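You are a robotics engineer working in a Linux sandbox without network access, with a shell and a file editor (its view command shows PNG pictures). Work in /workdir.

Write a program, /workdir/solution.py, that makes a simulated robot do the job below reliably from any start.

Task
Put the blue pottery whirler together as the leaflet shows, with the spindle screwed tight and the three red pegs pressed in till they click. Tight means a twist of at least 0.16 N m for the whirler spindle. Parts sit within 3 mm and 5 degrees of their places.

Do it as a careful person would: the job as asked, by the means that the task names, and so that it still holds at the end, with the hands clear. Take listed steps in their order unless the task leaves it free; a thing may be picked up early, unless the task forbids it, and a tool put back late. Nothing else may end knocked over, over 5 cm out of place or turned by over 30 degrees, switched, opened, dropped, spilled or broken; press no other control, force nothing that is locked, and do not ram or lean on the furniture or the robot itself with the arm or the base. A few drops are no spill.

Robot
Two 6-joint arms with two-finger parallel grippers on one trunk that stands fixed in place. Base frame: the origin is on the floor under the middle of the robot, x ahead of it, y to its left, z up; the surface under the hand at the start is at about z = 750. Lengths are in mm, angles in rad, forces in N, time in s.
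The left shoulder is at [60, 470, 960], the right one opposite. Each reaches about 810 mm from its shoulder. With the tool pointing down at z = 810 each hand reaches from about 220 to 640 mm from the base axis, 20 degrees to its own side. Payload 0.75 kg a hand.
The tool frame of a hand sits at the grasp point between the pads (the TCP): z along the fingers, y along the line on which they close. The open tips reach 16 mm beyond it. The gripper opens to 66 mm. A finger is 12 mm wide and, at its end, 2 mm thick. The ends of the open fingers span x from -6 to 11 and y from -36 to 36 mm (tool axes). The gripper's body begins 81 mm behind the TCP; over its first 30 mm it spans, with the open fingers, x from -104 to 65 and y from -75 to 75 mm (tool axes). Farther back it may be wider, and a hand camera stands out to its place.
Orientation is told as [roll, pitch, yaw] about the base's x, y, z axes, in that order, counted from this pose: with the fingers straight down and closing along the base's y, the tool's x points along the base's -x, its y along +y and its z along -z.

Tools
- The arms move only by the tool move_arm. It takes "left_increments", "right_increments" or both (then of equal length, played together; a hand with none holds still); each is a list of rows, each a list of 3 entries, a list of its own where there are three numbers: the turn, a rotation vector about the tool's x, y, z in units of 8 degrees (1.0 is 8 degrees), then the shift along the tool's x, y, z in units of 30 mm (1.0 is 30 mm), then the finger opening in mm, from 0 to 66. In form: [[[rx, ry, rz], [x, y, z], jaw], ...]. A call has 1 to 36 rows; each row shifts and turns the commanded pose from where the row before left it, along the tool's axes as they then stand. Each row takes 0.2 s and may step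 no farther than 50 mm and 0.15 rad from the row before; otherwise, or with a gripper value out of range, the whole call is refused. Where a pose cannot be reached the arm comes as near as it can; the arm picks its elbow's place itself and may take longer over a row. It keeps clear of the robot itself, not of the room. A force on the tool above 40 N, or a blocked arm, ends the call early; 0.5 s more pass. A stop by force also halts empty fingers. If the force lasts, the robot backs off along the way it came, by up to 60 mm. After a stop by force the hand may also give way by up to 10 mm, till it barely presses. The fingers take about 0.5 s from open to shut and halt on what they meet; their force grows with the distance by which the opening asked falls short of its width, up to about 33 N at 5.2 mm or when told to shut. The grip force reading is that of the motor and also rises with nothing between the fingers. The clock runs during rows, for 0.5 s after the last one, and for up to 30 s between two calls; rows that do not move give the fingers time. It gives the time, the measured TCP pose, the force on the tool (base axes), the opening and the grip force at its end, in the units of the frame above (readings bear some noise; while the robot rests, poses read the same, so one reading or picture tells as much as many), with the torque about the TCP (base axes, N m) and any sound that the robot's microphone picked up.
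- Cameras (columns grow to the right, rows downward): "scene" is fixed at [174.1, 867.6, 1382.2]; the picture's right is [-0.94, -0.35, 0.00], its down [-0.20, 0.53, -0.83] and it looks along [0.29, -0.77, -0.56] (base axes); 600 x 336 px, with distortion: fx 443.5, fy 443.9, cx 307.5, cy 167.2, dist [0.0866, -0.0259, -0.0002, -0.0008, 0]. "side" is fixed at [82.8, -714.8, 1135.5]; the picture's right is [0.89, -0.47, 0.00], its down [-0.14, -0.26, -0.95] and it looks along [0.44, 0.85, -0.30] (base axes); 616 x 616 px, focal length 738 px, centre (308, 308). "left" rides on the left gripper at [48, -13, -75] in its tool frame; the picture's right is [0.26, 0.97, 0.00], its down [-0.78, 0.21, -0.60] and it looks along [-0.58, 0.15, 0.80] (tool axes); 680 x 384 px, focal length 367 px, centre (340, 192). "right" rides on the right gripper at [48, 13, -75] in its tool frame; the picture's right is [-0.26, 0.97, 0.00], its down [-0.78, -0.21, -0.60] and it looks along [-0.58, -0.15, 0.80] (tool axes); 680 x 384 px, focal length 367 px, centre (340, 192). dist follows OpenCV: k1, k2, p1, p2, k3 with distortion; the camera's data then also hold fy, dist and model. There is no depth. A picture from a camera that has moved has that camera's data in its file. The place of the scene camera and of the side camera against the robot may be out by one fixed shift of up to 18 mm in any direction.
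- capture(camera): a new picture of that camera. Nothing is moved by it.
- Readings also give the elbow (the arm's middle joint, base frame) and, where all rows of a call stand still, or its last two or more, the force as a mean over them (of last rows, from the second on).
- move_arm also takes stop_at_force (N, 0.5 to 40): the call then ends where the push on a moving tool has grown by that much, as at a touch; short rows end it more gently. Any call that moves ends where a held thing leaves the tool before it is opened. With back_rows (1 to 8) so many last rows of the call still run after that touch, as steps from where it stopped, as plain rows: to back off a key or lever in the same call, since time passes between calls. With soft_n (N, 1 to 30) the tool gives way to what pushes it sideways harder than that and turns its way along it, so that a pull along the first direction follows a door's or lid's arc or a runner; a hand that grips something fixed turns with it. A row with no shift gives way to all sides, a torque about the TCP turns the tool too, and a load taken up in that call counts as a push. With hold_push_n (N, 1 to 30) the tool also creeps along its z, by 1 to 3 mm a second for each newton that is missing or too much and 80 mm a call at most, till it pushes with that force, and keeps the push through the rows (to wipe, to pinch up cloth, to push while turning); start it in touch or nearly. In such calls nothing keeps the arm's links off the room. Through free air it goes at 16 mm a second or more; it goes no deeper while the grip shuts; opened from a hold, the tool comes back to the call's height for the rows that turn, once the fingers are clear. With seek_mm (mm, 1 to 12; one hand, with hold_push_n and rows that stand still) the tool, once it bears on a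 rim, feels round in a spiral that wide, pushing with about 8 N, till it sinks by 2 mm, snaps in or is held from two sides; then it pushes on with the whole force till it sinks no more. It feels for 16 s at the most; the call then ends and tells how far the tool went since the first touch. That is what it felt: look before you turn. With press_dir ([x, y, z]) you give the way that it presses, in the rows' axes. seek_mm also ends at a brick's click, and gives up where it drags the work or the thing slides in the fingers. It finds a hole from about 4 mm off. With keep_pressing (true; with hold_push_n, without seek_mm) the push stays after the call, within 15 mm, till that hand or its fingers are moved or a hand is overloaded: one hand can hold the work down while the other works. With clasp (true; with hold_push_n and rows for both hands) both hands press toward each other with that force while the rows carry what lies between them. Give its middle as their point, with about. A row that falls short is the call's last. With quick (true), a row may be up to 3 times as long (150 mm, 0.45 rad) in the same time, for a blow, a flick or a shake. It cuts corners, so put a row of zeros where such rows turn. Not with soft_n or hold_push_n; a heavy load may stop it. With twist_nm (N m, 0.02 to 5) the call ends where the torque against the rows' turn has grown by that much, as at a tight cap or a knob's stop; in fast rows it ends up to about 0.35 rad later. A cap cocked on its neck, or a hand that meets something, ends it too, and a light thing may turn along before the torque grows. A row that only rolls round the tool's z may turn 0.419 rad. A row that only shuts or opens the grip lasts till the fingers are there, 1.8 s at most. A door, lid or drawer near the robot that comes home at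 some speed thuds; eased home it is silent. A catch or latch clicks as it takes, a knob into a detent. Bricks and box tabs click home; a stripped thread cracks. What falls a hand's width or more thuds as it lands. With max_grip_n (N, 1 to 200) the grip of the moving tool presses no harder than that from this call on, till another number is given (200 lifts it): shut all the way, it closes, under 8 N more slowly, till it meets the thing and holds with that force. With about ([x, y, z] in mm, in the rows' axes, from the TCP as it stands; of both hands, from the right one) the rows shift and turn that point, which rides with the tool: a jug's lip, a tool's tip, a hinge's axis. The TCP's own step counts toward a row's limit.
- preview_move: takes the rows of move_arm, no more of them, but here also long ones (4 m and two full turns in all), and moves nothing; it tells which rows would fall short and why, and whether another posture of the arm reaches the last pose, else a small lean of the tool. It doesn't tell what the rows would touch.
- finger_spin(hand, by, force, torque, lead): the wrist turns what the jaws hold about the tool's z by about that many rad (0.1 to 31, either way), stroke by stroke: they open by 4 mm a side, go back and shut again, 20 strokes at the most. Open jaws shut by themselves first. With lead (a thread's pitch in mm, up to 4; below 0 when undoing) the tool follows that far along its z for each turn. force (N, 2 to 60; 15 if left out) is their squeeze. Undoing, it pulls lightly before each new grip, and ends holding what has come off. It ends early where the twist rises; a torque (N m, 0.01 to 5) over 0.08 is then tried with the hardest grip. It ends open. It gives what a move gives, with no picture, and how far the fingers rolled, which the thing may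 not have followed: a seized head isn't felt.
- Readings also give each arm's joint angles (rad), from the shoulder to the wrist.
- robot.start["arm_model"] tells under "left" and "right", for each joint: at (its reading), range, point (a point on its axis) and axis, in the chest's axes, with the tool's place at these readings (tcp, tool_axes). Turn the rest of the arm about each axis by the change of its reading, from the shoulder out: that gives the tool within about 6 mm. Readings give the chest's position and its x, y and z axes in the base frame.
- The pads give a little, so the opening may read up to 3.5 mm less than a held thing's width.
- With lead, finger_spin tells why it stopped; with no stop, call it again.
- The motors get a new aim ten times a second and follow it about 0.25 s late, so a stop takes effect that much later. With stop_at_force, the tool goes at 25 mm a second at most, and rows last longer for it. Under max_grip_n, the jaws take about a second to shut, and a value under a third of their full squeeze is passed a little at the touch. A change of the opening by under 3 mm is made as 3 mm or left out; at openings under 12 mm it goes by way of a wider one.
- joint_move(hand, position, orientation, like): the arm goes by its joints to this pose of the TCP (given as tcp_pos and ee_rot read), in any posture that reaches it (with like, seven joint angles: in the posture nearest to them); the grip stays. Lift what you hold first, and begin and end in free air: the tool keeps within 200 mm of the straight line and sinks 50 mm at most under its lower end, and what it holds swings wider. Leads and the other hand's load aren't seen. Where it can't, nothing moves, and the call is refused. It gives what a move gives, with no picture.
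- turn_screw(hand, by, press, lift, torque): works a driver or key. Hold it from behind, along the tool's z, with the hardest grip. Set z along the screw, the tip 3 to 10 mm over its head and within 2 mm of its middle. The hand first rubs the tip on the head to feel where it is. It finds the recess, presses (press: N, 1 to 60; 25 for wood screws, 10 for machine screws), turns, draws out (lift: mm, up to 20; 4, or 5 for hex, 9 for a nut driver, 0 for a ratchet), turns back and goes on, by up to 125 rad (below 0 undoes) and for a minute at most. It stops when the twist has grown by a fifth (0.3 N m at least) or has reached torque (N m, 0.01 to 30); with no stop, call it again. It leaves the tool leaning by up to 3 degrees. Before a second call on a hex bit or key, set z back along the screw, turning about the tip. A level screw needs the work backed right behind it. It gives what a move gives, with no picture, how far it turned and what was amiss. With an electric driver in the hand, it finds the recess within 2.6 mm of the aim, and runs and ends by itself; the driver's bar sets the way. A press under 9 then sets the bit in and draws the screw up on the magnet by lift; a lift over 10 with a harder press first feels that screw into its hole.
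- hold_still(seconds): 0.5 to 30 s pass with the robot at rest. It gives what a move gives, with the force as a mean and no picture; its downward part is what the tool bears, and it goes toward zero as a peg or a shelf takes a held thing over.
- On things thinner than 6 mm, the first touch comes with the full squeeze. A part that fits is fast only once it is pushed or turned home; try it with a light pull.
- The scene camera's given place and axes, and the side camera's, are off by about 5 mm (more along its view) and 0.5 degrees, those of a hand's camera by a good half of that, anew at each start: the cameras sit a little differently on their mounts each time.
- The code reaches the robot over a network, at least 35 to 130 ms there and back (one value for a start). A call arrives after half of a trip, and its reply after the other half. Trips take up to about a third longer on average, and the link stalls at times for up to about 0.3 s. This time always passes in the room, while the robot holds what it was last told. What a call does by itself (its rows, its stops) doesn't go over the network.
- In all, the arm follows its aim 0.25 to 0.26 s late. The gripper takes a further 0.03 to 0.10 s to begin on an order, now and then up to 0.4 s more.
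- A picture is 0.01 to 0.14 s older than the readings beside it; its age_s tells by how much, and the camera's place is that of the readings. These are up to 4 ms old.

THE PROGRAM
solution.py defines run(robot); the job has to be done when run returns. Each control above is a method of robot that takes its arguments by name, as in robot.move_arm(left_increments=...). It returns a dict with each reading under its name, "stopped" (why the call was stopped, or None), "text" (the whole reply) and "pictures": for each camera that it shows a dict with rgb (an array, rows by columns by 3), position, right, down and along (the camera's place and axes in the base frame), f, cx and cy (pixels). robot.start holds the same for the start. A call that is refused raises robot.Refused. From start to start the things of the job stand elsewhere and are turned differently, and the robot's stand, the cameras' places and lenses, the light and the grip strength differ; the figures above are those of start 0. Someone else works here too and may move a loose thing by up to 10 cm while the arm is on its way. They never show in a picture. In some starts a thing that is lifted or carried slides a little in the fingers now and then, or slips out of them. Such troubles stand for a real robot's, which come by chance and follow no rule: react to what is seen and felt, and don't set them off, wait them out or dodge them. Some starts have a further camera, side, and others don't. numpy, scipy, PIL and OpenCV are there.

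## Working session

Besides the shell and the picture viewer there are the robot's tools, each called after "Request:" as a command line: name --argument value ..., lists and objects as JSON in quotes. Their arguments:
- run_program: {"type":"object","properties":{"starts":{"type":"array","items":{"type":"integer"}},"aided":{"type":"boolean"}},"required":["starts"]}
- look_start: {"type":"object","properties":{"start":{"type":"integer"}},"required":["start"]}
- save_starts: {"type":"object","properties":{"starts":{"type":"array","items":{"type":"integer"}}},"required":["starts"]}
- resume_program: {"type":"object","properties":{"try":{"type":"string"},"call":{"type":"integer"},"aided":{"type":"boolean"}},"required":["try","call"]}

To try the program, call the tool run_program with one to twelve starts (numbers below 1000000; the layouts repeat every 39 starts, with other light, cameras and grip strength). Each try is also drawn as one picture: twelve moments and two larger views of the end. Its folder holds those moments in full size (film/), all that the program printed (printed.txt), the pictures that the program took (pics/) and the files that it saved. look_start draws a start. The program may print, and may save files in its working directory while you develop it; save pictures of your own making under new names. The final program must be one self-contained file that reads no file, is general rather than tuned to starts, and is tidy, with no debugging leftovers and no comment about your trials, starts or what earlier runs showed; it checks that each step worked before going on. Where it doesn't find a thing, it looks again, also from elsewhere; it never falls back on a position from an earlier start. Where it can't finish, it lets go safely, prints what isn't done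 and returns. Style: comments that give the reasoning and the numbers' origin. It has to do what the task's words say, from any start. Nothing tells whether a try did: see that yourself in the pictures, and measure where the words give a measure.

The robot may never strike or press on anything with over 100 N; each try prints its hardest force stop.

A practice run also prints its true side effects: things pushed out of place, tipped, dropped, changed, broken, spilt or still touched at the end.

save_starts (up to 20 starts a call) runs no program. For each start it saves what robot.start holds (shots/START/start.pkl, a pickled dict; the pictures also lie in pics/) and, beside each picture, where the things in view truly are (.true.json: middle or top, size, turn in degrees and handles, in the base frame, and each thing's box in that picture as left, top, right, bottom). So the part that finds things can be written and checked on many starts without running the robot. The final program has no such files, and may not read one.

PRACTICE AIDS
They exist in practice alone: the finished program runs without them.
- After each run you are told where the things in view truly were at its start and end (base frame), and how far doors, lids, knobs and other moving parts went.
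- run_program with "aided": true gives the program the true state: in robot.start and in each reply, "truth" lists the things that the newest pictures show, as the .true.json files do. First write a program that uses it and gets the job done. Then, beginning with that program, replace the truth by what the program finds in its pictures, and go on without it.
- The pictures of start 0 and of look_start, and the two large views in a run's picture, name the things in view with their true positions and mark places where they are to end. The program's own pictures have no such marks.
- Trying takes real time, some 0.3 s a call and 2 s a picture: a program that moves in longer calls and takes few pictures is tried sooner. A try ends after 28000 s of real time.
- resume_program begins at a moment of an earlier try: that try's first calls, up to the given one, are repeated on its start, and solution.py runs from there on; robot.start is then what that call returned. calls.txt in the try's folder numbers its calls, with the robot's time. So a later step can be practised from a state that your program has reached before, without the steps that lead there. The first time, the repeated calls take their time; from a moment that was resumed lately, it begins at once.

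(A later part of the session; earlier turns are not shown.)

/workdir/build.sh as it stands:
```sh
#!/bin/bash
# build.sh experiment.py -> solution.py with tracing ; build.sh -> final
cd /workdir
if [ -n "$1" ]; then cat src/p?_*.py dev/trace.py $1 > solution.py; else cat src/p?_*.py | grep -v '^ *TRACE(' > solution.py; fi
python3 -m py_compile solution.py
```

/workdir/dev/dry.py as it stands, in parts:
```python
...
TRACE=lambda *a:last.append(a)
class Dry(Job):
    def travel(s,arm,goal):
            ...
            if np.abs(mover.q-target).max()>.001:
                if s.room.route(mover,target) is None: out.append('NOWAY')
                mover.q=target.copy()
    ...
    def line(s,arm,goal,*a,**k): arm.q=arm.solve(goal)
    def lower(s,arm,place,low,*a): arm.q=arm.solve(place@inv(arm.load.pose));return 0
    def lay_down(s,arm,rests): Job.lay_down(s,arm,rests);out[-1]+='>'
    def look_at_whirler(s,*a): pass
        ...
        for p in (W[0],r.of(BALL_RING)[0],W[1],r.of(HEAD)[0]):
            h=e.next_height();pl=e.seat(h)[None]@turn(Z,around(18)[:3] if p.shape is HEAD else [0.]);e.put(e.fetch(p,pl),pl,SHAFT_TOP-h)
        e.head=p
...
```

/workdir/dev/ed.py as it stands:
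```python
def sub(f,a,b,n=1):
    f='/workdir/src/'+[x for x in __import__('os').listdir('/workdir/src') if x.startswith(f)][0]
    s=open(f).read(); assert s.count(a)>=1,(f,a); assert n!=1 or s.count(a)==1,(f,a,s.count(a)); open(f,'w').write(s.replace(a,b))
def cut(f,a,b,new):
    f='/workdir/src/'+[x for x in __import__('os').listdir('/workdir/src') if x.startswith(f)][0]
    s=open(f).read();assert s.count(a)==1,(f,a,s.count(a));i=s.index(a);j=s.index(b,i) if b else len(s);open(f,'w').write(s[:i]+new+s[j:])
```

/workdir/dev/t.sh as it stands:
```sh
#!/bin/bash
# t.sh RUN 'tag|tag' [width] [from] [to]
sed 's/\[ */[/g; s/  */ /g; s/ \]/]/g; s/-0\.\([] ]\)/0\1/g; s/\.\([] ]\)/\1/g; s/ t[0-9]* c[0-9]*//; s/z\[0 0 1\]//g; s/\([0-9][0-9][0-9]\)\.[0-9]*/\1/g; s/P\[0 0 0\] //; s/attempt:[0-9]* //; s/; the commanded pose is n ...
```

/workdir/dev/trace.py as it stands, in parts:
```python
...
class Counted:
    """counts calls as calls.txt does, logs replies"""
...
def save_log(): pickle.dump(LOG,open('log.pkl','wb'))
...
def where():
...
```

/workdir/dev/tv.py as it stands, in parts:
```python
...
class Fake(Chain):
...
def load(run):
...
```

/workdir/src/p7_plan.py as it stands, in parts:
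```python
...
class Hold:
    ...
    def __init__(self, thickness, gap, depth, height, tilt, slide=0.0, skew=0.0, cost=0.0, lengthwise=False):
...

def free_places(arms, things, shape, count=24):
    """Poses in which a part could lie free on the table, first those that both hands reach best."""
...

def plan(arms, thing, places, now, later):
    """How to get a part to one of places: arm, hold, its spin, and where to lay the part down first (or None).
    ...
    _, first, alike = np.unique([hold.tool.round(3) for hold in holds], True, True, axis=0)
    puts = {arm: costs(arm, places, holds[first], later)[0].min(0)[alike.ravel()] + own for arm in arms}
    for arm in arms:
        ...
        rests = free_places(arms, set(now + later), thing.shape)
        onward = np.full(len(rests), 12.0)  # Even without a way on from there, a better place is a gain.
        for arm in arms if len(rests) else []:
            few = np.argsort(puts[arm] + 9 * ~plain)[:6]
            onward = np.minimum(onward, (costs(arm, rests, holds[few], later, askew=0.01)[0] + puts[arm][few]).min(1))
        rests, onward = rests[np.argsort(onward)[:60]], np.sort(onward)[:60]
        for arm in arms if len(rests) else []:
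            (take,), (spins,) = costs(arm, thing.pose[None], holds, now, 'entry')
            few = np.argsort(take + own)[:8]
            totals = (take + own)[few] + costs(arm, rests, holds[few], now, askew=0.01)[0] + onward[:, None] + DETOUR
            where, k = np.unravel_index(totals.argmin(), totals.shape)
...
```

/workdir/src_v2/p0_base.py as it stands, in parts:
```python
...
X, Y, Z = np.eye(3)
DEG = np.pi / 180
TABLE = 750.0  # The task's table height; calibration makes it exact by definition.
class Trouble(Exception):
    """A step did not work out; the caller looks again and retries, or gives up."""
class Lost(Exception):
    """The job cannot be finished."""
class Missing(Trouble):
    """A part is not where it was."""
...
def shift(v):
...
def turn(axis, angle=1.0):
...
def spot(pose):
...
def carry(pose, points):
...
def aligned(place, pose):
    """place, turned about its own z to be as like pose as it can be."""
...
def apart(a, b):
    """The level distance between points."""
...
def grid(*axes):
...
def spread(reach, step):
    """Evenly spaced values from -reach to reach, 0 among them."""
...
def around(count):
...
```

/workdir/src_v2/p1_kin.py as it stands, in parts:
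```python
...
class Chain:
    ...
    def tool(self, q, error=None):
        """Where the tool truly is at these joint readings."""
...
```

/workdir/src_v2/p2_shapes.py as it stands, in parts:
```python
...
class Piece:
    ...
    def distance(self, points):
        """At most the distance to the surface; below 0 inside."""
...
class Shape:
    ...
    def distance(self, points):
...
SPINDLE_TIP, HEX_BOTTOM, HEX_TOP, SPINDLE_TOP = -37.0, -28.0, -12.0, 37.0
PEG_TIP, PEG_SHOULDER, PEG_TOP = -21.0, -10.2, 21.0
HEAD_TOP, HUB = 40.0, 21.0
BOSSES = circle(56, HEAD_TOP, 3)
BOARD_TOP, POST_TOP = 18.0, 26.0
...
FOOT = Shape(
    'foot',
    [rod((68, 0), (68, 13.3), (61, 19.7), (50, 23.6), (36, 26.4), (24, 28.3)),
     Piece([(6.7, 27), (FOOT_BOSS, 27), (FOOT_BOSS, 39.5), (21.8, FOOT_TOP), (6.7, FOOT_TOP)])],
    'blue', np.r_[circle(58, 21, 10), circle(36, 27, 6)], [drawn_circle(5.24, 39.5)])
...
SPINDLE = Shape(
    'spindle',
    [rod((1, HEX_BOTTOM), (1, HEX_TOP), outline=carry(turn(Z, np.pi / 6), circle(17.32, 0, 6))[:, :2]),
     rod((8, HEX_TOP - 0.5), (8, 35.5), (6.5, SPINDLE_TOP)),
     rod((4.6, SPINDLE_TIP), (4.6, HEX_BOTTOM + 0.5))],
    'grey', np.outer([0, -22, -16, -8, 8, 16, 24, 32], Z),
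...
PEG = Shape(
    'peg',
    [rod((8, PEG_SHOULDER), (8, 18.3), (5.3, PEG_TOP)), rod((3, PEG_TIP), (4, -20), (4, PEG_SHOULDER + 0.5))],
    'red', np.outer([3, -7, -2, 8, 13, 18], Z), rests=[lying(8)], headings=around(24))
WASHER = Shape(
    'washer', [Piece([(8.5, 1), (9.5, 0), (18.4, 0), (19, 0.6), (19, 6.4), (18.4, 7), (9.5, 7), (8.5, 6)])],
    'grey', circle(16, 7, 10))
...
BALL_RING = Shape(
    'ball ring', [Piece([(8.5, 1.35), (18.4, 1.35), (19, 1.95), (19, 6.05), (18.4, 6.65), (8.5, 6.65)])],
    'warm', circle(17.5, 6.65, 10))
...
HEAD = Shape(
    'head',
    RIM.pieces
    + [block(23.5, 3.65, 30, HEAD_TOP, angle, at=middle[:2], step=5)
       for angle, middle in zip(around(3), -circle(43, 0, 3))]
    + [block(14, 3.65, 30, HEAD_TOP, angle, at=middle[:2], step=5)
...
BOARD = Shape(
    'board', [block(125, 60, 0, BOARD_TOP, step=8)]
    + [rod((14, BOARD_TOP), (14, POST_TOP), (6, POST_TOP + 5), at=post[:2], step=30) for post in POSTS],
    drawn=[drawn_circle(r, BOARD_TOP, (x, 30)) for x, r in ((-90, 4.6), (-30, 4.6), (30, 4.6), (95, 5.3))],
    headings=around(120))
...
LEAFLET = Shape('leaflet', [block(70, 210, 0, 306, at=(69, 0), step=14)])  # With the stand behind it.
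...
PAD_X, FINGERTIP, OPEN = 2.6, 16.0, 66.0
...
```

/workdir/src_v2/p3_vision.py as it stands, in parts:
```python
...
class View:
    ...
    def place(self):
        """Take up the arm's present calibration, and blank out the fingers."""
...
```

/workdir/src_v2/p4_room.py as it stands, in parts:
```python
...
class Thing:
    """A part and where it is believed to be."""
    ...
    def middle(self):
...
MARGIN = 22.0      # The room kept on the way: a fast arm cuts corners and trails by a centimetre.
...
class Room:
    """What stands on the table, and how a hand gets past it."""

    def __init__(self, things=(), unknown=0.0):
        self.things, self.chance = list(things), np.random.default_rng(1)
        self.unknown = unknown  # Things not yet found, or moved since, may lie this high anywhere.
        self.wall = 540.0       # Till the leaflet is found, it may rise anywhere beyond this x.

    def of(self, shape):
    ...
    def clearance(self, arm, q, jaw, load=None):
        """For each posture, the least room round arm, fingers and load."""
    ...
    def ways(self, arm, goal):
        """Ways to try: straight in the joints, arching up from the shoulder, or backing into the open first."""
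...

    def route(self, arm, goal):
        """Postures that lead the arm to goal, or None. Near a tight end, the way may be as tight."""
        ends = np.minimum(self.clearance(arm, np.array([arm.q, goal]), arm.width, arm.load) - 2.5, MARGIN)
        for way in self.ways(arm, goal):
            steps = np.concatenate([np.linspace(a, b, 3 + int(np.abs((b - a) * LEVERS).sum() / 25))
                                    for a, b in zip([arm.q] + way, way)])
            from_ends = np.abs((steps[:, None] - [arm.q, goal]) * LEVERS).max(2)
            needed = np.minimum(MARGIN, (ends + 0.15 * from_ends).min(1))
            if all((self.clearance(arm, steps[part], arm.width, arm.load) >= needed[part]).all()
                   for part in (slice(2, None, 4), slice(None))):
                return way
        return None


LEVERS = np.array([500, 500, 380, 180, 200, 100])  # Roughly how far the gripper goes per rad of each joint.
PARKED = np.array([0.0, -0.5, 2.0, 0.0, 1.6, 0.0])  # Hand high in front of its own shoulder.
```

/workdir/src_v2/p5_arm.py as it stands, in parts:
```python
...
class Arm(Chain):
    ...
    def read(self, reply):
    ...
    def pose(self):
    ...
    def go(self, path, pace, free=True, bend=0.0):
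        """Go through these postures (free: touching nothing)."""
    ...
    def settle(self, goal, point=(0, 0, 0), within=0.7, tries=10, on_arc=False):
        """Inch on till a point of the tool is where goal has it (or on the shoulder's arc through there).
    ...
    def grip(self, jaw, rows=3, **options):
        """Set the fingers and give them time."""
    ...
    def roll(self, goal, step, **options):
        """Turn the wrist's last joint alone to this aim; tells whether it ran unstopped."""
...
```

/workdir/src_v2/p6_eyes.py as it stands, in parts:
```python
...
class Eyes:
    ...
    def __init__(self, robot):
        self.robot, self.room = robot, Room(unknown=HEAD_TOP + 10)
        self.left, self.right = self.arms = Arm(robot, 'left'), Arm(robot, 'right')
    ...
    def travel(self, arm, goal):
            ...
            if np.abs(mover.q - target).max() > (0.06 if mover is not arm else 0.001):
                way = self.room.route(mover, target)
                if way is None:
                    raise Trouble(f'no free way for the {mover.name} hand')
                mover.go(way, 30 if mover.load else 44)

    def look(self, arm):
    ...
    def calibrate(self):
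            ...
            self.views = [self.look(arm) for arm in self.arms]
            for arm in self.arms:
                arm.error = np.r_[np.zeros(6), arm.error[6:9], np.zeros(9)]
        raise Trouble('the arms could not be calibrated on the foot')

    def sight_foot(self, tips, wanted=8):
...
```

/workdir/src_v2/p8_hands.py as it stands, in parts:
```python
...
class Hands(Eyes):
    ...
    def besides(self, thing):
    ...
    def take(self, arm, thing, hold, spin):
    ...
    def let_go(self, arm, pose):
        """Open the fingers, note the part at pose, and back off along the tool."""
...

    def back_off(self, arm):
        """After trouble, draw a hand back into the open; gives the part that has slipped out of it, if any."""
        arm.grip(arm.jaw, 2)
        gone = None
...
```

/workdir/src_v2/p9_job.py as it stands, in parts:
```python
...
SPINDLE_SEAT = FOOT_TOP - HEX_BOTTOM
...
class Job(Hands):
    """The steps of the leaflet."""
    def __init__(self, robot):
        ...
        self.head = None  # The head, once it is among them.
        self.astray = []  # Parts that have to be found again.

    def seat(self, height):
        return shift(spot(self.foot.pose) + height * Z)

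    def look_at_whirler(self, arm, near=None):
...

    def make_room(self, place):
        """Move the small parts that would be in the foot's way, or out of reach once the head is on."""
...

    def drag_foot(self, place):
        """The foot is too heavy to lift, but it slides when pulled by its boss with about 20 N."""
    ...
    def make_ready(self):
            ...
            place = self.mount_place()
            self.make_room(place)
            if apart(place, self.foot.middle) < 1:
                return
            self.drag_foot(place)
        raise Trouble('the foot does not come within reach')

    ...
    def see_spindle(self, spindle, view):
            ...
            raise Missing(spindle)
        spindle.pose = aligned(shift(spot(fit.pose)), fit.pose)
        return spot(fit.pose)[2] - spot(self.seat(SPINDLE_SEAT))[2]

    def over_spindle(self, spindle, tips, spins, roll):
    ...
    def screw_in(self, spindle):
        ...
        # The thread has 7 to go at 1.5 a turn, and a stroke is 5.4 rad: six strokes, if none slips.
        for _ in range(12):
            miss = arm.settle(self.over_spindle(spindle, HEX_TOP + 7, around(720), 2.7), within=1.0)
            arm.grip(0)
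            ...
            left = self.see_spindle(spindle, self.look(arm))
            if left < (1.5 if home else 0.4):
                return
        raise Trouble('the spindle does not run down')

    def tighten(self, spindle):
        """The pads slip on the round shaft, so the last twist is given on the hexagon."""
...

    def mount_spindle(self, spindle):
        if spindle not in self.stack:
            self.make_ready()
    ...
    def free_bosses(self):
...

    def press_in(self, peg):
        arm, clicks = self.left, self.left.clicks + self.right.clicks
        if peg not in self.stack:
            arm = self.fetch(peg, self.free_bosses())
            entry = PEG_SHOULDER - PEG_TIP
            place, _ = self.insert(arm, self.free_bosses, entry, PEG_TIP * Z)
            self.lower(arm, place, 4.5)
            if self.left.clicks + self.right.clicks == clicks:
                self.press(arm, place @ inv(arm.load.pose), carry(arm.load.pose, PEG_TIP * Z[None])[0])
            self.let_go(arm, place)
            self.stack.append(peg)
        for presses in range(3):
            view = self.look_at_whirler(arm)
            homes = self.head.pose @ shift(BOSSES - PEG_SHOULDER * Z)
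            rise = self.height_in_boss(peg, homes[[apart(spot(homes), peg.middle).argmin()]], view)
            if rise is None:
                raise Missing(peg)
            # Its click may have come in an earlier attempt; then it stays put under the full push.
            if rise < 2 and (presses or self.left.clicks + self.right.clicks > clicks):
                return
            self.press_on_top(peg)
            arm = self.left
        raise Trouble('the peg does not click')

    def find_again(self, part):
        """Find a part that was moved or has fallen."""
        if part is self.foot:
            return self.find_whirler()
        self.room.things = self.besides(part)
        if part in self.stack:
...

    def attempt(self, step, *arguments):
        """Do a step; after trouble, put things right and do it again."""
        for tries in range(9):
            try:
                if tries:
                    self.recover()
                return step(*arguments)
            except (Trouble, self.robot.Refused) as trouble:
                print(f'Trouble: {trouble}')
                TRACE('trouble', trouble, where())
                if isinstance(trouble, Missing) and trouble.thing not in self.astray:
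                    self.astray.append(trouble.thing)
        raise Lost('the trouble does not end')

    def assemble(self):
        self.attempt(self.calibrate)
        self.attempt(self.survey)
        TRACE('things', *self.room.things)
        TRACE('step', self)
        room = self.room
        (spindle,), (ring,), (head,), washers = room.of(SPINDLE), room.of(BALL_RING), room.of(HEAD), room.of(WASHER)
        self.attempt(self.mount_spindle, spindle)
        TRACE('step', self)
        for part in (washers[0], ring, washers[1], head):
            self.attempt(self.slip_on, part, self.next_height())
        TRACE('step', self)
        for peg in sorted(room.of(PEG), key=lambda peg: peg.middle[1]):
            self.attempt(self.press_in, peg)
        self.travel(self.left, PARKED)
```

```bash
cd /workdir && cat > /tmp/e.py <<'EOF'
exec(open('/workdir/dev/ed.py').read())
cut('p7','def free_places','def plan(','''def free_places(arms, things, shape, count=20):
    """Poses in which a part could lie free on the table or the board, first those that both hands reach best."""
    room, poses = Room(things), shape.poses(around(12) if shape in (PEG, SPINDLE) else [0.0])[::len(shape.rests)]
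    # The table is a rectangle that begins 390 or more in front of the leaflet, so what lies
    # between the things on it is table too.
    sides = np.concatenate([carry(thing.pose, thing.shape.skin)[:, 1] for thing in things])
    places = grid(room.of(LEAFLET)[0].pose[0, 3] + np.arange(shape.radius - 385, -70, 14),
                  np.arange(sides.min() + shape.radius, sides.max() - shape.radius, 14), [TABLE])
    for board in room.of(BOARD) if shape is not HEAD else []:
        places = np.r_[places, carry(board.pose, grid(spread(120 - shape.radius, 20), [59 - shape.radius], [BOARD_TOP]))]
    poses = shift(places)[:, None] @ poses
    # The room round each pose is taken at the height of the part's top, clear of what it lies on.
    outlines = carry(poses, shape.skin[::4])
    outlines[..., 2] = np.maximum(outlines[..., 2], places[:, 2, None, None] + 14)
    gaps = room.distance(outlines, table=False).min(2) * (room.distance(places + 110 * Z, table=False) > 20)[:, None]
    reach = np.max([apart(places, spot(arm.shoulder)) for arm in arms], 0)
    chosen = []
    for k in np.argsort(reach - 5 * np.minimum(gaps, 30).mean(1)):
        if len(chosen) < count and gaps[k].max() > 12 and (apart(places[k], places[chosen]) > 45).all():
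            chosen.append(k)
    return poses[chosen][gaps[chosen] > 12]


''')
sub('p7','''        onward = np.full(len(rests), 12.0)  # Even without a way on from there, a better place is a gain.
''','''        onward = np.full(len(rests), 12.0)  # Even without a way on from there, another place is a gain.
''')
sub('p7','''        rests, onward = rests[np.argsort(onward)[:60]], np.sort(onward)[:60]
''','''        onward += spot(rests)[:, 2] > TABLE + BOARD_TOP + 4  # From the board a part may roll off.
''')
sub('p7','''            few = np.argsort(take + own)[:8]
''','''            order = np.argsort(take + own)[:np.isfinite(take).sum()]
            few = order[np.sort(np.unique(alike[order], return_index=True)[1])[:12]]
            if not len(few):
                continue
''')
sub('p7','''.min(0)[alike.ravel()]''','''.min(0)[alike]''')
sub('p7','''    puts = {''','''    alike = alike.ravel()
    puts = {''')
cut('p9','    def make_room(self','    def drag_foot','''    def relay(self, part, places, later):
        """Move a part, if need be, to where it can be fetched for one of places when these things stand round it."""
        for _ in range(3):
            arm, hold, spin, rest = plan(self.arms, part, places, self.besides(part), later)
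            if rest is None:
                return
            self.take(arm, part, hold, spin)
            self.lay_down(arm, rest[None])

    def clear_way(self, place):
        """Move the spindle and the pegs out of the foot's way to place."""
        feet = [Thing(FOOT, pose) for pose in shift(np.linspace(spot(self.foot.pose), place, 5)[1:])]
        for part in self.room.of(PEG) + self.room.of(SPINDLE):
            if Room(feet).distance(carry(part.pose, part.shape.skin), table=False).min() < 8:
                places = place + (BOSSES + (HEAD_SEAT - PEG_SHOULDER) * Z if part.shape is PEG else [SPINDLE_START * Z])
                self.relay(part, shift(places), [thing for thing in self.besides(part) if thing is not self.foot] + feet)

    def ready_pegs(self):
        """The head on the whirler will bar the way to pegs behind it, so those are moved first."""
        head = Thing(HEAD, self.seat(HEAD_SEAT))
        for peg in self.room.of(PEG):
            later = [thing for thing in self.besides(peg) if thing.shape is not HEAD] + [head]
            self.relay(peg, head.pose @ shift(BOSSES - PEG_SHOULDER * Z), later)

''')
sub('p9','''            self.make_room(place)
            if apart(place, self.foot.middle) < 1:
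                return
''','''            if apart(place, self.foot.middle) < 1:
                return
            self.clear_way(place)
''')
sub('p9','''        for part in (washers[0], ring, washers[1], head):
            self.attempt(self.slip_on, part, self.next_height())
''','''        for part in (washers[0], ring, washers[1]):
            self.attempt(self.slip_on, part, self.next_height())
        TRACE('step', self)
        self.attempt(self.ready_pegs)
        self.attempt(self.slip_on, head, HEAD_SEAT)
''')
EOF
python3 /tmp/e.py
python3 - <<'EOF'
s=open('/workdir/dev/dry.py').read()
s=s.replace("            h=e.next_height()","            if p.shape is HEAD: e.ready_pegs()\n            h=e.next_height()")
s=s.replace("out[-1]+='>'","out[-1]+='>'+'b'*int(spot(rests[0])[2]>772)")
open('/workdir/dev/dry.py','w').write(s)
EOF
export OMP_NUM_THREADS=1; (timeout 550 python3 dev/dry.py 0 3 6 1 > /tmp/o1 2>&1 & timeout 550 python3 dev/dry.py 0 27 38 32 > /tmp/o2 2>&1; wait); cat /tmp/o1 /tmp/o2
```

```text
3 84s peL4.9> spR5.0> foL0.1 [60] spR2.3 waR0.4 baR0.5 waR0.5 peL9.2(w16j44)> peL4.7> heL0.0 peR2.2 peL2.2 peL2.2
6 70s peL5.5> peR5.2> foL0.1 [60] spR2.3 waR0.4 baR0.3 waR0.4 peL4.7> peL4.7> heL0.0 peR2.1 peL2.2 peL2.2
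1 4s FAIL no way to take the peg [630. -47.]
27 39s [0] spR5.8> spL2.3 waL0.1 baL0.3 waL1.0 peL5.9> heL0.0 peL2.6 peL2.5 peL2.2
38 78s peR4.8> spR9.0(w16j32)>b foL0.8 [134] spR2.3 waR0.0 baR0.0 waR0.0 peR4.9> peR5.0> heL0.0 peR2.2 peR2.2 peL2.3
32 52s peL4.7> foL0.7 [140] spR3.8 waR0.1 baR0.1 waR0.1 heL0.0 peR2.1 peR2.2 peL2.2
```

```bash
cd /workdir && cat > /tmp/e.py <<'EOF'
exec(open('/workdir/dev/ed.py').read())
sub('p4',"def __init__(self, things=(), unknown=0.0):","def __init__(self, things=(), unknown=0.0, wall=None):")
sub('p4',"        self.wall = 540.0       # Till the leaflet is found, it may rise anywhere beyond this x.","        self.wall = wall        # Till the leaflet is found, it may rise anywhere beyond this x.")
sub('p6',"Room(unknown=HEAD_TOP + 10)","Room(unknown=HEAD_TOP + 10, wall=540.0)")
EOF
python3 /tmp/e.py; export OMP_NUM_THREADS=1; (python3 dev/dry.py 0 1 $(seq 0 2 38) > /tmp/o1 2>&1 & python3 dev/dry.py 0 $(seq 3 2 37) > /tmp/o2 2>&1 &) ; sleep 570; cat /tmp/o1 /tmp/o2
```

```text
1 56s peL4.7> foL1.9 [140] spR1.6 waR0.6 baR0.7 waR0.6 peR6.9(w42j54)> heL0.1 peR2.1 peR2.2 peL2.2
0 49s [0] spR3.8(w35j47) waL1.0 baL1.7 waR1.9 peL4.7> peR6.7(w42j54)> heL0.0 peR2.2 peL4.1(w16j44) NOWAY peL2.1
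2 56s [0] spL2.6 waL1.0 baL1.7 waR1.9 peR5.0> peR7.9> peL4.7> heL0.0 peR2.4 peL2.3 peL2.1
4 46s [0] spL3.5 waL1.1 baL1.6 waR1.9 peL6.7(w16j37)> peL6.4> heL0.0 peR2.3 peL2.4 peL2.2
6 49s foL0.1 [34] spR2.3 waL0.8 baR1.1 waR1.1 peL5.6> peR5.5> heL0.0 peR2.2 peL2.4 peL2.2
8 36s foL0.3 [69] spR4.6 waR2.1 baR2.1 waR2.1 peL4.7> heL0.1 peR3.5 peR3.0 peL2.2
10 44s [0] spR2.5 waL1.3 baR1.9 waR1.9 peL7.2> peL8.3(w16j37)> heL0.0 peR2.5 peL2.1 peL2.2
12 49s [0] spR4.9(w35j47) waL1.0 baL1.7 waR1.9 peR4.7> heL0.0 peR2.5 peR2.3 peL2.7
14 35s [0] spR2.8 waL1.5 baR1.9 waR1.9 peL6.8> heL0.0 peR2.5 peR4.5(w16j37) peL2.2
16 34s [0] spR3.4 waL1.2 baL1.7 waR1.9 peL5.8> heL0.0 peR2.6 peL2.1 peL3.6(w16j37)
18 30s [0] spR2.7 waL1.6 baR1.9 waR1.9 peR6.7> heL0.0 peR4.3(w16j44) peL2.3 NOWAY peL3.0
20 35s [0] spL4.9> spL2.3 waL0.9 baL1.5 waR1.9 peL6.8> heL0.0 peR2.9 peL3.0 peL2.2
22 37s [0] spL2.8 waL1.0 baL1.7 waR1.9 peL6.4> heL0.0 peR3.6 peL2.2 peL2.4
3 53s foL0.1 [40] spL4.8> spR2.2 waR0.7 baR0.7 waR0.7 peL4.7> peL9.6(w16j44)> heL0.0 peR2.2 peL2.2 peL2.2
5 54s [0] spL4.0(w16j39) waR0.6 baR0.6 waR0.7 peL4.9> peL7.8(w16j37)> heL0.0 peR4.7(w16j44) peL2.1 peL2.2
7 41s [0] spL2.3 waL0.9 baL1.7 waR1.9 peL5.9> peR7.3(w42j54)> heL0.0 peL2.5 peR2.3 peL2.2
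9 59s foL0.1 [36] spR7.4(w16j32)> spR2.2 waR0.3 baR0.3 waR0.3 peR5.5> heL0.0 peR2.5 peR4.7(w16j44) peR2.4
11 35s [0] spR3.6 waL0.9 baL1.8 waR1.9 peL6.2> heL0.0 peR2.3 peR3.7 peL2.2
13 39s [0] spL2.3 waL0.7 baL1.5 waR1.9 peR7.1(w42j54)> peL8.5(w16j30)> heL0.0 peR2.2 peL3.4 peL2.2 NOWAY
15 39s [0] spR1.7 waR0.6 baR0.6 waR0.7 heL0.0 peR2.3 peR2.2 peL4.1(w16j44)
17 34s [0] spL5.5> spL2.1 waL0.8 baL1.5 waR1.9 heL0.0 peR3.8 peR3.0 peL4.0(w16j44)
19 33s [0] spL2.5 waL1.0 baL1.7 waR1.9 peR6.5> heL0.0 peR2.4 peL2.3 peL2.3
21 34s foL0.3 [60] spR5.2> spR2.2 waR0.6 baR0.6 waR0.7 heL0.0 peR3.1 peR2.4 peR2.5
23 45s [0] spL5.6(w16j39) waL1.6 baR1.9 waR1.9 peL7.2> peL4.7> heL0.0 peR3.2 peL2.2 peL2.3
25 31s [0] spR7.2(w35j61) waL1.0 baL1.7 waR1.9 heL0.0 peR2.3 NOWAY peR2.9 peR10.0(w16j44)> peL2.2
27 34s [0] spR5.8> spL2.3 waL0.1 baL0.3 waL1.0 peL5.9> heL0.0 peL2.6 peL2.5 peL2.2
```

```bash
sleep 240; cd /workdir; tail -n +14 /tmp/o1; tail -n +14 /tmp/o2
python3 - <<'EOF'
s=open('/workdir/dev/dry.py').read()
s=s.replace("out.append('NOWAY')","out.append('NOWAY');pickle.dump((mover.name,mover.q,target,mover.error,mover.width,mover.load and (mover.load.shape.name,mover.load.pose),[(t.shape.name,t.pose) for t in s.room.things]),open(f'/tmp/noway_{seed}_{i}_{len(out)}.pkl','wb'))")
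open('/workdir/dev/dry.py','w').write(s)
EOF
export OMP_NUM_THREADS=1; (timeout 300 python3 dev/dry.py 0 0 18 > /tmp/o3 2>&1 & timeout 300 python3 dev/dry.py 0 13 25 > /tmp/o4 2>&1; wait); ls /tmp/noway*
```

```text
24 49s [0] spR7.4(w35j47)> spL2.2 waL0.5 baL1.1 waR1.9 peL5.7> heL0.0 peR2.3 peL4.6(w16j44) peL2.2
26 63s peL4.8> foL0.5 [80] spR3.8 waR0.0 baR0.0 waR0.0 heL0.0 peR3.4 peL2.9 peL2.2
28 69s [0] spR1.6 waR0.6 baR0.6 waR0.7 peR6.0> peL4.7> heL0.0 peR2.3 peL2.4 NOWAY peL2.2
30 54s [0] spR2.3 waR0.6 baR0.6 waR0.7 peR5.7> peL5.2> heL0.0 peR2.2 peL2.3 NOWAY peL2.2
29 58s foL0.1 [34] spR3.2 waR1.1 baR1.1 waR1.1 peL4.8> peR6.6(w42j54)> peR9.1> heL0.0 peR2.2 peL2.5 peL2.2
31 29s [0] spL7.7(w35j47)> spR2.3 waR1.9 baR1.9 waR1.9 heL0.0 peL2.4 peL2.4 peL4.1(w16j44)
33 36s [0] spR2.7 waL1.0 baL1.7 waR1.9 peL6.3> heL0.0 peL2.3 peL2.5 peL2.2
35 76s [0] spR3.1 waL1.8 baR1.9 waR1.9 peL7.0(w42j54)> peL4.7> peL8.1(w16j37)> heL0.0 peL2.2 peL2.2 peL2.2
37 39s [0] spL5.8> spL2.1 waL1.1 baL1.8 waR1.9 peR7.1(w42j54)> heL0.0 peL3.1(w16j37) peR2.2 peL3.4
/tmp/noway_0_0_11.pkl
/tmp/noway_0_13_12.pkl
/tmp/noway_0_18_10.pkl
/tmp/noway_0_25_8.pkl
```

```bash
cd /workdir; tail -n 4 /tmp/o1; cat > dev/noway.py <<'EOF'
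exec(open('/workdir/dev/tv.py').read())
S={s.name:s for s in (FOOT,SPINDLE,PEG,WASHER,BALL_RING,HEAD,BOARD,LEAFLET)}
for f in sorted(glob.glob('/tmp/noway*')):
    n,q,g,err,w,load,things=pickle.load(open(f,'rb'))
    a=Fake(n);a.q=q;a.error=err;a.width=w;a.load=load and Thing(S[load[0]],load[1])
    r=Room([Thing(S[k],p) for k,p in things],25)
    t0=time.time();way=r.route(a,g)
    print(f,n,w,load and load[0],'ok' if way is not None else 'NO',f'{time.time()-t0:.1f}s');print('  ',q,spot(a.tool(q)),a.tool(q)[:3,2]);print('  ',g,spot(a.tool(g)),a.tool(g)[:3,2],r.clearance(a,np.array([q,g]),w,a.load))
    if way is None:
        for e in (q,g): print('   up',r.clearance(a,np.linspace(e,e+[0,-.2,0,0,0,0],8),w,a.load).round())
        print('   lin',r.clearance(a,np.linspace(q,g,20),w,a.load).round())
    else: print(np.array(way))
EOF
python3 dev/noway.py
```

```text
28 69s [0] spR1.6 waR0.6 baR0.6 waR0.7 peR6.0> peL4.7> heL0.0 peR2.3 peL2.4 NOWAY peL2.2
30 54s [0] spR2.3 waR0.6 baR0.6 waR0.7 peR5.7> peL5.2> heL0.0 peR2.2 peL2.3 NOWAY peL2.2
32 52s peL4.7> foL0.7 [100] spR3.0 waR0.9 baR0.9 waR1.0 heL0.0 peR2.2 peR2.2 peL4.0(w16j44)
34 45s [0] spL4.7(w16j39) waL0.6 baL1.1 waL1.8 heL0.0 peL3.0 peL2.9 peL3.0
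/tmp/noway_0_0_11.pkl left 16 peg NO 0.7s
   [ 0.48  0.38  2.17  1.2   0.81 -2.3 ] [321.53 181.03 824.01] [-0.17 -0.67 -0.72]
   [ 1.09  0.73  1.12 -0.73  1.65 -1.1 ] [396.92 106.56 925.22] [ 0.46  0.55 -0.69] [21.91 22.2 ]
   up [22. 21. 25. 25. 26. 25. 26. 25.]
   up [ 22.  36.  49.  63.  67.  71. 100. 100.]
   lin [ 22.  13.   3.   1.  -5. -11. -11.  -8.  -8.  -7.  -5.  -2.  -4.  -2.   0.  -3.  -6.  -7.   2.  22.]
/tmp/noway_0_13_12.pkl left 16 peg ok 0.7s
   [ 0.34  0.49  1.94  0.88  1.08 -2.34] [356.67 219.07 824.01] [-0.35 -0.6  -0.72]
   [0.43 0.82 0.94 0.82 1.38 1.49] [516.39 106.2  925.22] [-0.25 -0.68 -0.69] [21.39 22.2 ]
[[-0.05  0.27  1.87  0.97  0.93 -2.82]
 [ 0.49  0.63  0.91  0.63  1.24  0.89]
 [ 0.43  0.82  0.94  0.82  1.38  1.49]]
/tmp/noway_0_18_10.pkl left 16 peg NO 0.8s
   [ 0.73  0.33  2.26  1.61  0.55 -2.3 ] [291.66 124.38 824.01] [-0.   -0.69 -0.72]
   [0.39 0.68 1.2  0.73 1.62 1.07] [439.79 171.29 925.22] [-0.51 -0.51 -0.69] [22.55 22.2 ]
   up [23. 22. 25. 25. 27. 27. 28. 33.]
   up [22. 35. 48. 62. 75. 82. 94. 94.]
   lin [23. 16.  7. -0. -4. -5. -6. -5. -4. -1.  3.  5.  9. 14. 15. 16. 17. 19. 20. 22.]
/tmp/noway_0_25_8.pkl right 16 peg NO 0.8s
   [0.92 0.78 1.26 0.12 1.61 0.21] [ 297.61 -118.41  822.79] [-0.39 -0.31 -0.87]
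   [ 0.69  0.86  0.99  1.11  0.84 -1.48] [488.    56.72 926.85] [-0.    0.87 -0.5 ] [22.66 22.2 ]
   up [23. 20. 21. 22. 38. 54. 70. 88.]
   up [22. 41. 61. 80. 94. 93. 96. 96.]
   lin [23. 18. 18. 16. 10.  7. 16. 25. 20. 24. 22. 24. 21.  7. -5. -6. -4.  5. 11. 22.]
```

```bash
cd /workdir; for r in 021_start7 021_start13 021_start24; do echo $r; dev/t.sh $r 'stroke|spindle|home|hex' 120; dev/t.sh $r tighten 100 | awk '{printf "%s/%s/%s ",$3,int($4),$5} END{print ""}'; done; cat runs/021_start7/printed.txt | tail -5; ls runs/021_start7
```

```text
021_start7
#106 spindle [spindle [467 117 825] z[0.02 0.01 1] m0.80 v0.89 t0.62]
#113 stroke [0.05 -0.12 -0.72] 15.00 0.16 [-5.7 4.4 0] False
#116 spindle [spindle [467 116 825] z[-0.02 0.02 1] m0.74 v0.95 t0.76]
#120 stroke [0.1 -0.65 0.18] 15.20 0.15 [-1.8 0.6 0.3] False
#123 spindle [spindle [467 117 824] z[-0.02 0.02 1] m0.75 v0.93 t0.78]
#131 stroke [-0.22 -0.08 0.18] 15.20 0.07 [-1.6 0.8 0.5] False
#134 spindle [spindle [466 117 823] z[-0.02 0.02 1] m0.77 v0.95 t0.80]
#139 stroke [0.18 -0.2 0.28] 15.20 0.18 [1.5 -1.1 -0.9] False
#142 spindle [spindle [466 117 821] z[-0.01 0.02 1] m0.69 v0.91 t0.79]
#154 stroke [-0.05 0.09 -0.12] 15.20 0.18 [3.7 -3.2 -0.5] False
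#157 spindle [spindle [466 117 821] z[-0.01 0.01 1] m0.71 v0.92 t0.83]
#169 stroke [0.07 -0.86 1] 15.00 0.30 [2.5 -3.4 0] False
#172 spindle [spindle [465 117 819] z[-0.02 0.01 1] m0.75 v0.89 t0.87]
#181 hex 29.70
#189 spindle [spindle [466 117 818] z[0 0.02 1] m0.77 v1.00 t0.97]
#189 home -1.85
2.01/-20/0.18 2.01/-34/0.71 
021_start13
#119 spindle [spindle [465 114 827] z[0 -0.02 1] m0.82 v1.00 t0.49]
#126 stroke [0.06 -0.34 -0.75] 15.00 0.11 [-3 2.2 -0.5] False
#129 spindle [spindle [465 112 826] z[-0.01 0.01 1] m0.82 v0.90 t0.97]
#136 stroke [0.28 0.05 0.21] 15.00 0.13 [2.8 -1.8 0.2] False
#139 spindle [spindle [464 113 824] z[-0.01 0.01 1] m0.66 v0.89 t0.97]
#144 stroke [-0.14 -0.5 -0.28] 15.20 0.13 [0.5 0.1 0.5] False
#147 spindle [spindle [464 113 823] z[-0.01 0 1] m0.83 v0.90 t0.97]
#153 stroke [0.03 0.07 -0.31] 15.20 0.16 [-1.3 -0.3 0.3] False
#156 spindle [spindle [464 113 822] z[-0.01 0.01 1] m0.77 v0.89 t0.97]
#168 stroke [0.55 -1.19 0.38] 15.00 0.07 [-4.3 3 -0.2] False
#171 spindle [spindle [464 113 820] z[-0.01 0.01 1] m0.79 v0.94 t0.97]
#183 stroke [0.97 -0.41 0.02] 15.00 -0.15 [0.9 -0.9 -0.2] True
#186 spindle [spindle [464 113 819] z[-0.01 0 1] m0.88 v0.94 t0.97]
#195 hex 29.50
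#209 spindle [spindle [463 113 819] z[0 0.01 1] m0.85 v1.00 t0.95]
#209 home -0.92
1.67/-20/0.21 1.66/-27/0.43 1.64/-29/0.39 1.62/-30/0.35 1.60/-29/0.40 1.58/-30/0.40 1.56/-29/0.42 1.55/-38/0.64 
021_start24
#126 spindle [spindle [467 113 828]  m0.89 v1.00 t0.55]
#132 stroke [0.11 -0.38 -0.08] 14.90 0.11 [5.4 -5.5 0.7] False
#135 spindle [spindle [466 112 825] z[-0.01 0.01 1] m0.80 v0.91 t0.91]
#147 stroke [-1.59 1.18 -2.39] 14.60 0.18 [5.7 -5.6 0.4] False
#150 spindle [spindle [467 112 824] z[-0.01 0.01 1] m0.80 v0.92 t0.94]
#162 stroke [1.34 0.56 -0.13] 15.20 0.13 [1.7 -2 0.1] False
#165 spindle [spindle [466 112 822] z[-0.02 0.02 1] m0.79 v0.92 t0.95]
#177 stroke [-0.48 0.98 -0.1] 14.90 0.11 [1.4 -1.8 -0.1] False
#180 spindle [spindle [466 113 820] z[-0.02 0.02 1] m0.74 v0.93 t0.97]
#192 stroke [0.2 0.11 -0.07] 15.20 0.12 [-2.5 1.5 -0.3] False
#195 spindle [spindle [466 112 820] z[-0.01 0.01 1] m0.82 v0.95 t0.97]
#207 stroke [0.82 -0.6 -0.63] 15.20 0.30 [0.6 -2.1 0.9] False
#210 spindle [spindle [467 112 819] z[-0.01 0.01 1] m0.85 v0.94 t0.97]
#216 hex 29.40
#234 spindle [spindle [468 112 817] z[0.01 0.02 1] m0.75 v1.00 t0.92]
#234 home -2.97
1.67/-22/-0.02 1.66/-28/0.35 1.64/-29/0.33 1.61/-26/0.38 1.60/-33/0.41 1.59/-38/0.42 1.56/-36/0.45 1.54/-35/0.46 1.52/-36/0.48 1.51/-39/0.40 1.48/-36/0.45 1.48/-46/0.69 
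calls.txt
film
film.png
log.pkl
looks
pics
printed.txt
solution.py
state_189.pkl
state_331.pkl
state_41.pkl
state_467.pkl
trace.txt
```

```bash
cd /workdir && tail -n 2 /tmp/o1; cat > /tmp/e.py <<'EOF'
exec(open('/workdir/dev/ed.py').read())
cut('p4','    def route(self','LEVERS = np','''    def route(self, arm, goal):
        """Postures that lead the arm to goal and the pace that suits them, or None.

        Near a tight end the way may be as tight. Where no way has the full margin,
        half of it will do for an arm that goes slowly.
        """
        ends = self.clearance(arm, np.array([arm.q, goal]), arm.width, arm.load) - 2.5
        for margin, pace in ((MARGIN, 30 if arm.load else 44), (MARGIN / 2, 14)):
            for way in self.ways(arm, goal):
                steps = np.concatenate([np.linspace(a, b, 3 + int(np.abs((b - a) * LEVERS).sum() / margin))
                                        for a, b in zip([arm.q] + way, way)])
                from_ends = np.abs((steps[:, None] - [arm.q, goal]) * LEVERS).max(2)
                needed = np.minimum(margin, (ends + margin / 150 * from_ends).min(1))
                if all((self.clearance(arm, steps[part], arm.width, arm.load) >= needed[part]).all()
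                       for part in (slice(2, None, 4), slice(None))):
                    return way, pace
        return None


''')
sub('p6','''                way = self.room.route(mover, target)
                if way is None:
                    raise Trouble(f'no free way for the {mover.name} hand')
                mover.go(way, 30 if mover.load else 44)
''','''                route = self.room.route(mover, target)
                if route is None:
                    raise Trouble(f'no free way for the {mover.name} hand')
                mover.go(*route)
''')
sub('p9','''        for _ in range(12):
            miss = arm.settle(self.over''','''        for stroke in range(12):
            miss = arm.settle(self.over''')
sub('p9','''            if left < (1.5 if home else 0.4):
''','''            if left < (3 if home or stroke > 6 else 0):
''')
sub('p9','''        spindle.pose = aligned(shift(spot(fit.pose)), fit.pose)
        return spot(fit.pose)[2] - spot(self.seat(SPINDLE_SEAT))[2]
''','''        left = spot(fit.pose)[2] - spot(self.seat(SPINDLE_SEAT))[2]
        spindle.pose = aligned(shift(spot(fit.pose) + max(-left, 0) * Z), fit.pose)
        return left
''')
cut('p9','    def tighten(self','    def mount_spindle','''    def twist_home(self):
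        """Turn the gripped hexagon on for one stroke; tells whether it has become tight.

        The twist reading holds about 0.13 N m of the wrist's own friction and as
        much noise. So 0.42 in the mean of three is well over the 0.16 asked for, and
        not much more can be had: the foot turns along on the table.
        """
        arm, twists = self.left, []
        stopped = not arm.roll(-2.0, 0.06, twist_nm=0.15)
        while stopped and len(twists) < 16 and not (len(twists) > 2 and np.mean(twists[-3:]) > 0.42):
            arm.roll(arm.aim[5] - 0.02 * (arm.twist < 0.5), 0.03)
            twists.append(arm.twist)
            TRACE('tighten', arm.q[5], (arm.aim[5] - arm.q[5]) * 1000, arm.twist)
        arm.roll(arm.q[5], 0.05)
        return stopped and np.mean(twists[-3:]) > 0.34

    def tighten(self, spindle):
        """The pads slip on the round shaft, so the last twist is given on the hexagon."""
        arm = self.left
        for _ in range(6):
            goal = self.over_spindle(spindle, HEX_BOTTOM + 4, around(6) + 30 * DEG, 2.2)
            arm.jaw = 48
            self.line(arm, shift(20 * Z) @ goal)
            arm.settle(goal, within=1.2)
            arm.grip(0, 4)
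            TRACE('hex', arm.width)
            tight = self.twist_home()
            arm.grip(48)
            self.line(arm, shift(30 * Z) @ arm.pose)
            arm.jaw = OPEN
            self.line(arm, shift(25 * Z) @ arm.pose)
            left = self.see_spindle(spindle, self.look(arm))
            TRACE('home', tight, left)
            if tight and left < 3:
                return
        raise Trouble('the spindle does not get tight')

''')
cut('p9','    def press_in(self','    def find_again','''    def press_in(self, peg):
        """Set a peg into a free boss, if it is not yet in one, and press it till it has clicked and sits home."""
        arm = self.left
        if peg not in self.stack:
            arm = self.fetch(peg, self.free_bosses())
            place, _ = self.insert(arm, self.free_bosses, PEG_SHOULDER - PEG_TIP, PEG_TIP * Z)
            self.lower(arm, place, 4.5)
            if not self.clicked():
                self.press(arm, place @ inv(arm.load.pose), carry(arm.load.pose, PEG_TIP * Z[None])[0])
            self.let_go(arm, place)
            self.stack.append(peg)
        for presses in range(3):
            view = self.look_at_whirler(arm)
            homes = self.head.pose @ shift(BOSSES - PEG_SHOULDER * Z)
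            rise = self.height_in_boss(peg, homes[[apart(spot(homes), peg.middle).argmin()]], view)
            if rise is None:
                raise Missing(peg)
            # Should the click have gone unheard, the peg stays put under the full push.
            if rise < 2.5 and (presses or self.clicked()):
                self.clicks = self.left.clicks + self.right.clicks
                return
            self.press_on_top(peg)
            arm = self.left
        raise Trouble('the peg does not click')

    def clicked(self):
        return self.left.clicks + self.right.clicks > self.clicks

''')
sub('p9','''        self.astray = []  # Parts that have to be found again.
''','''        self.astray = []  # Parts that have to be found again.
        self.clicks = 0  # The clicks heard before the present peg's turn.
        self.undone = ['spindle screwed tight', 'first washer', 'ball ring', 'second washer', 'head',
                       'first peg', 'second peg', 'third peg']
''')
cut('p9','    def attempt(self',None,'''    def attempt(self, step, *arguments):
        """Do a step; after trouble, put things right and do it again."""
        for tries in range(9):
            try:
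                if tries:
                    self.recover()
                return step(*arguments)
            except (Trouble, self.robot.Refused, ValueError) as trouble:  # A fit to nothing is a ValueError.
                print(f'Trouble: {trouble}')
                TRACE('trouble', trouble, where())
                if isinstance(trouble, Missing) and trouble.thing not in self.astray:
                    self.astray.append(trouble.thing)
        raise Lost('the trouble does not end')

    def finish(self, step, *arguments):
        """Do the next step of the leaflet."""
        self.attempt(step, *arguments)
        print(f'Done: {self.undone.pop(0)}')
        TRACE('step', self)

    def assemble(self):
        self.attempt(self.calibrate)
        self.attempt(self.survey)
        TRACE('things', *self.room.things)
        TRACE('step', self)
        room = self.room
        (spindle,), (ring,), (head,), washers = room.of(SPINDLE), room.of(BALL_RING), room.of(HEAD), room.of(WASHER)
        self.finish(self.mount_spindle, spindle)
        for part in (washers[0], ring, washers[1]):
            self.finish(self.slip_on, part, self.next_height())
        self.attempt(self.ready_pegs)
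        self.finish(self.slip_on, head, HEAD_SEAT)
        self.clicks = self.left.clicks + self.right.clicks
        # The right hand reaches only the bosses on its own side, so its pegs go first.
        for peg in sorted(room.of(PEG), key=lambda peg: peg.middle[1]):
            self.finish(self.press_in, peg)

    def withdraw(self):
        """End with both hands empty and clear of everything."""
        for arm in self.arms:
            for step in (self.back_off, self.empty, lambda arm: self.travel(arm, PARKED)):
                try:
                    step(arm)
                except (Trouble, self.robot.Refused, ValueError) as trouble:
                    print(f'Trouble: {trouble}')


def run(robot):
    job = Job(robot)
    try:
        job.assemble()
    except Lost as reason:
        print(f'Giving up, since {reason}. Not done: {", ".join(job.undone)}.')
    finally:
        job.withdraw()
''')
sub('p9','''        for arm in self.arms:
            if arm.load:
                self.lay_down(arm, shift(2 * Z) @ free_places(self.arms, self.room.things, arm.load.shape))
''','''        for arm in self.arms:
            self.empty(arm)
''')
sub('p8','''

    def back_off(self''','''
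    def empty(self, arm):
        """Lay down whatever the hand still holds; how that sits in the fingers is no longer sure."""
        if arm.load:
            self.lay_down(arm, shift(2 * Z) @ free_places(self.arms, self.room.things, arm.load.shape))

    def back_off(self''')
sub('p9','''    def mount_spindle(self, spindle):
''','''    def mount_spindle(self, spindle):
''')
EOF
python3 /tmp/e.py; cat > dev/e15.py <<'EOF'
_run=run
def run(robot):
    try: _run(Counted(robot))
    except Exception as x: print('CRASH',repr(x),where())
    TRACE('end');save_log()
EOF
sed -i 's/else: print(np.array(way))/else: print(np.array(way[0]),way[1])/' dev/noway.py; python3 dev/noway.py | grep -E 'noway|\]\] '; ./build.sh dev/e15.py; cp -r src src_v3
```

```text
36 64s [0] spL8.4(w35j54)> spL2.1 waL0.0 baL0.3 waL0.8 peL6.4(w42j54) NOWAY> heL0.0 peL2.6 peR9.1> peL2.2 peL2.2
38 81s peR4.8> foL0.8 [134] spR9.2(w16j32)> spR3.0 waR0.0 baR0.0 waR0.0 peR4.9> peR5.0> heL0.0 peR2.2 peR2.2 peL2.3
/tmp/noway_0_0_11.pkl left 16 peg ok 1.9s
 [ 1.09  0.73  1.12 -0.73  1.65 -1.1 ]] 14
/tmp/noway_0_13_12.pkl left 16 peg ok 0.7s
 [ 0.43  0.82  0.94  0.82  1.38  1.49]] 30
/tmp/noway_0_18_10.pkl left 16 peg ok 0.9s
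 [ 0.39  0.68  1.2   0.73  1.62  1.07]] 14
/tmp/noway_0_25_8.pkl right 16 peg ok 1.3s
 [ 0.69  0.86  0.99  1.11  0.84 -1.48]] 14
```

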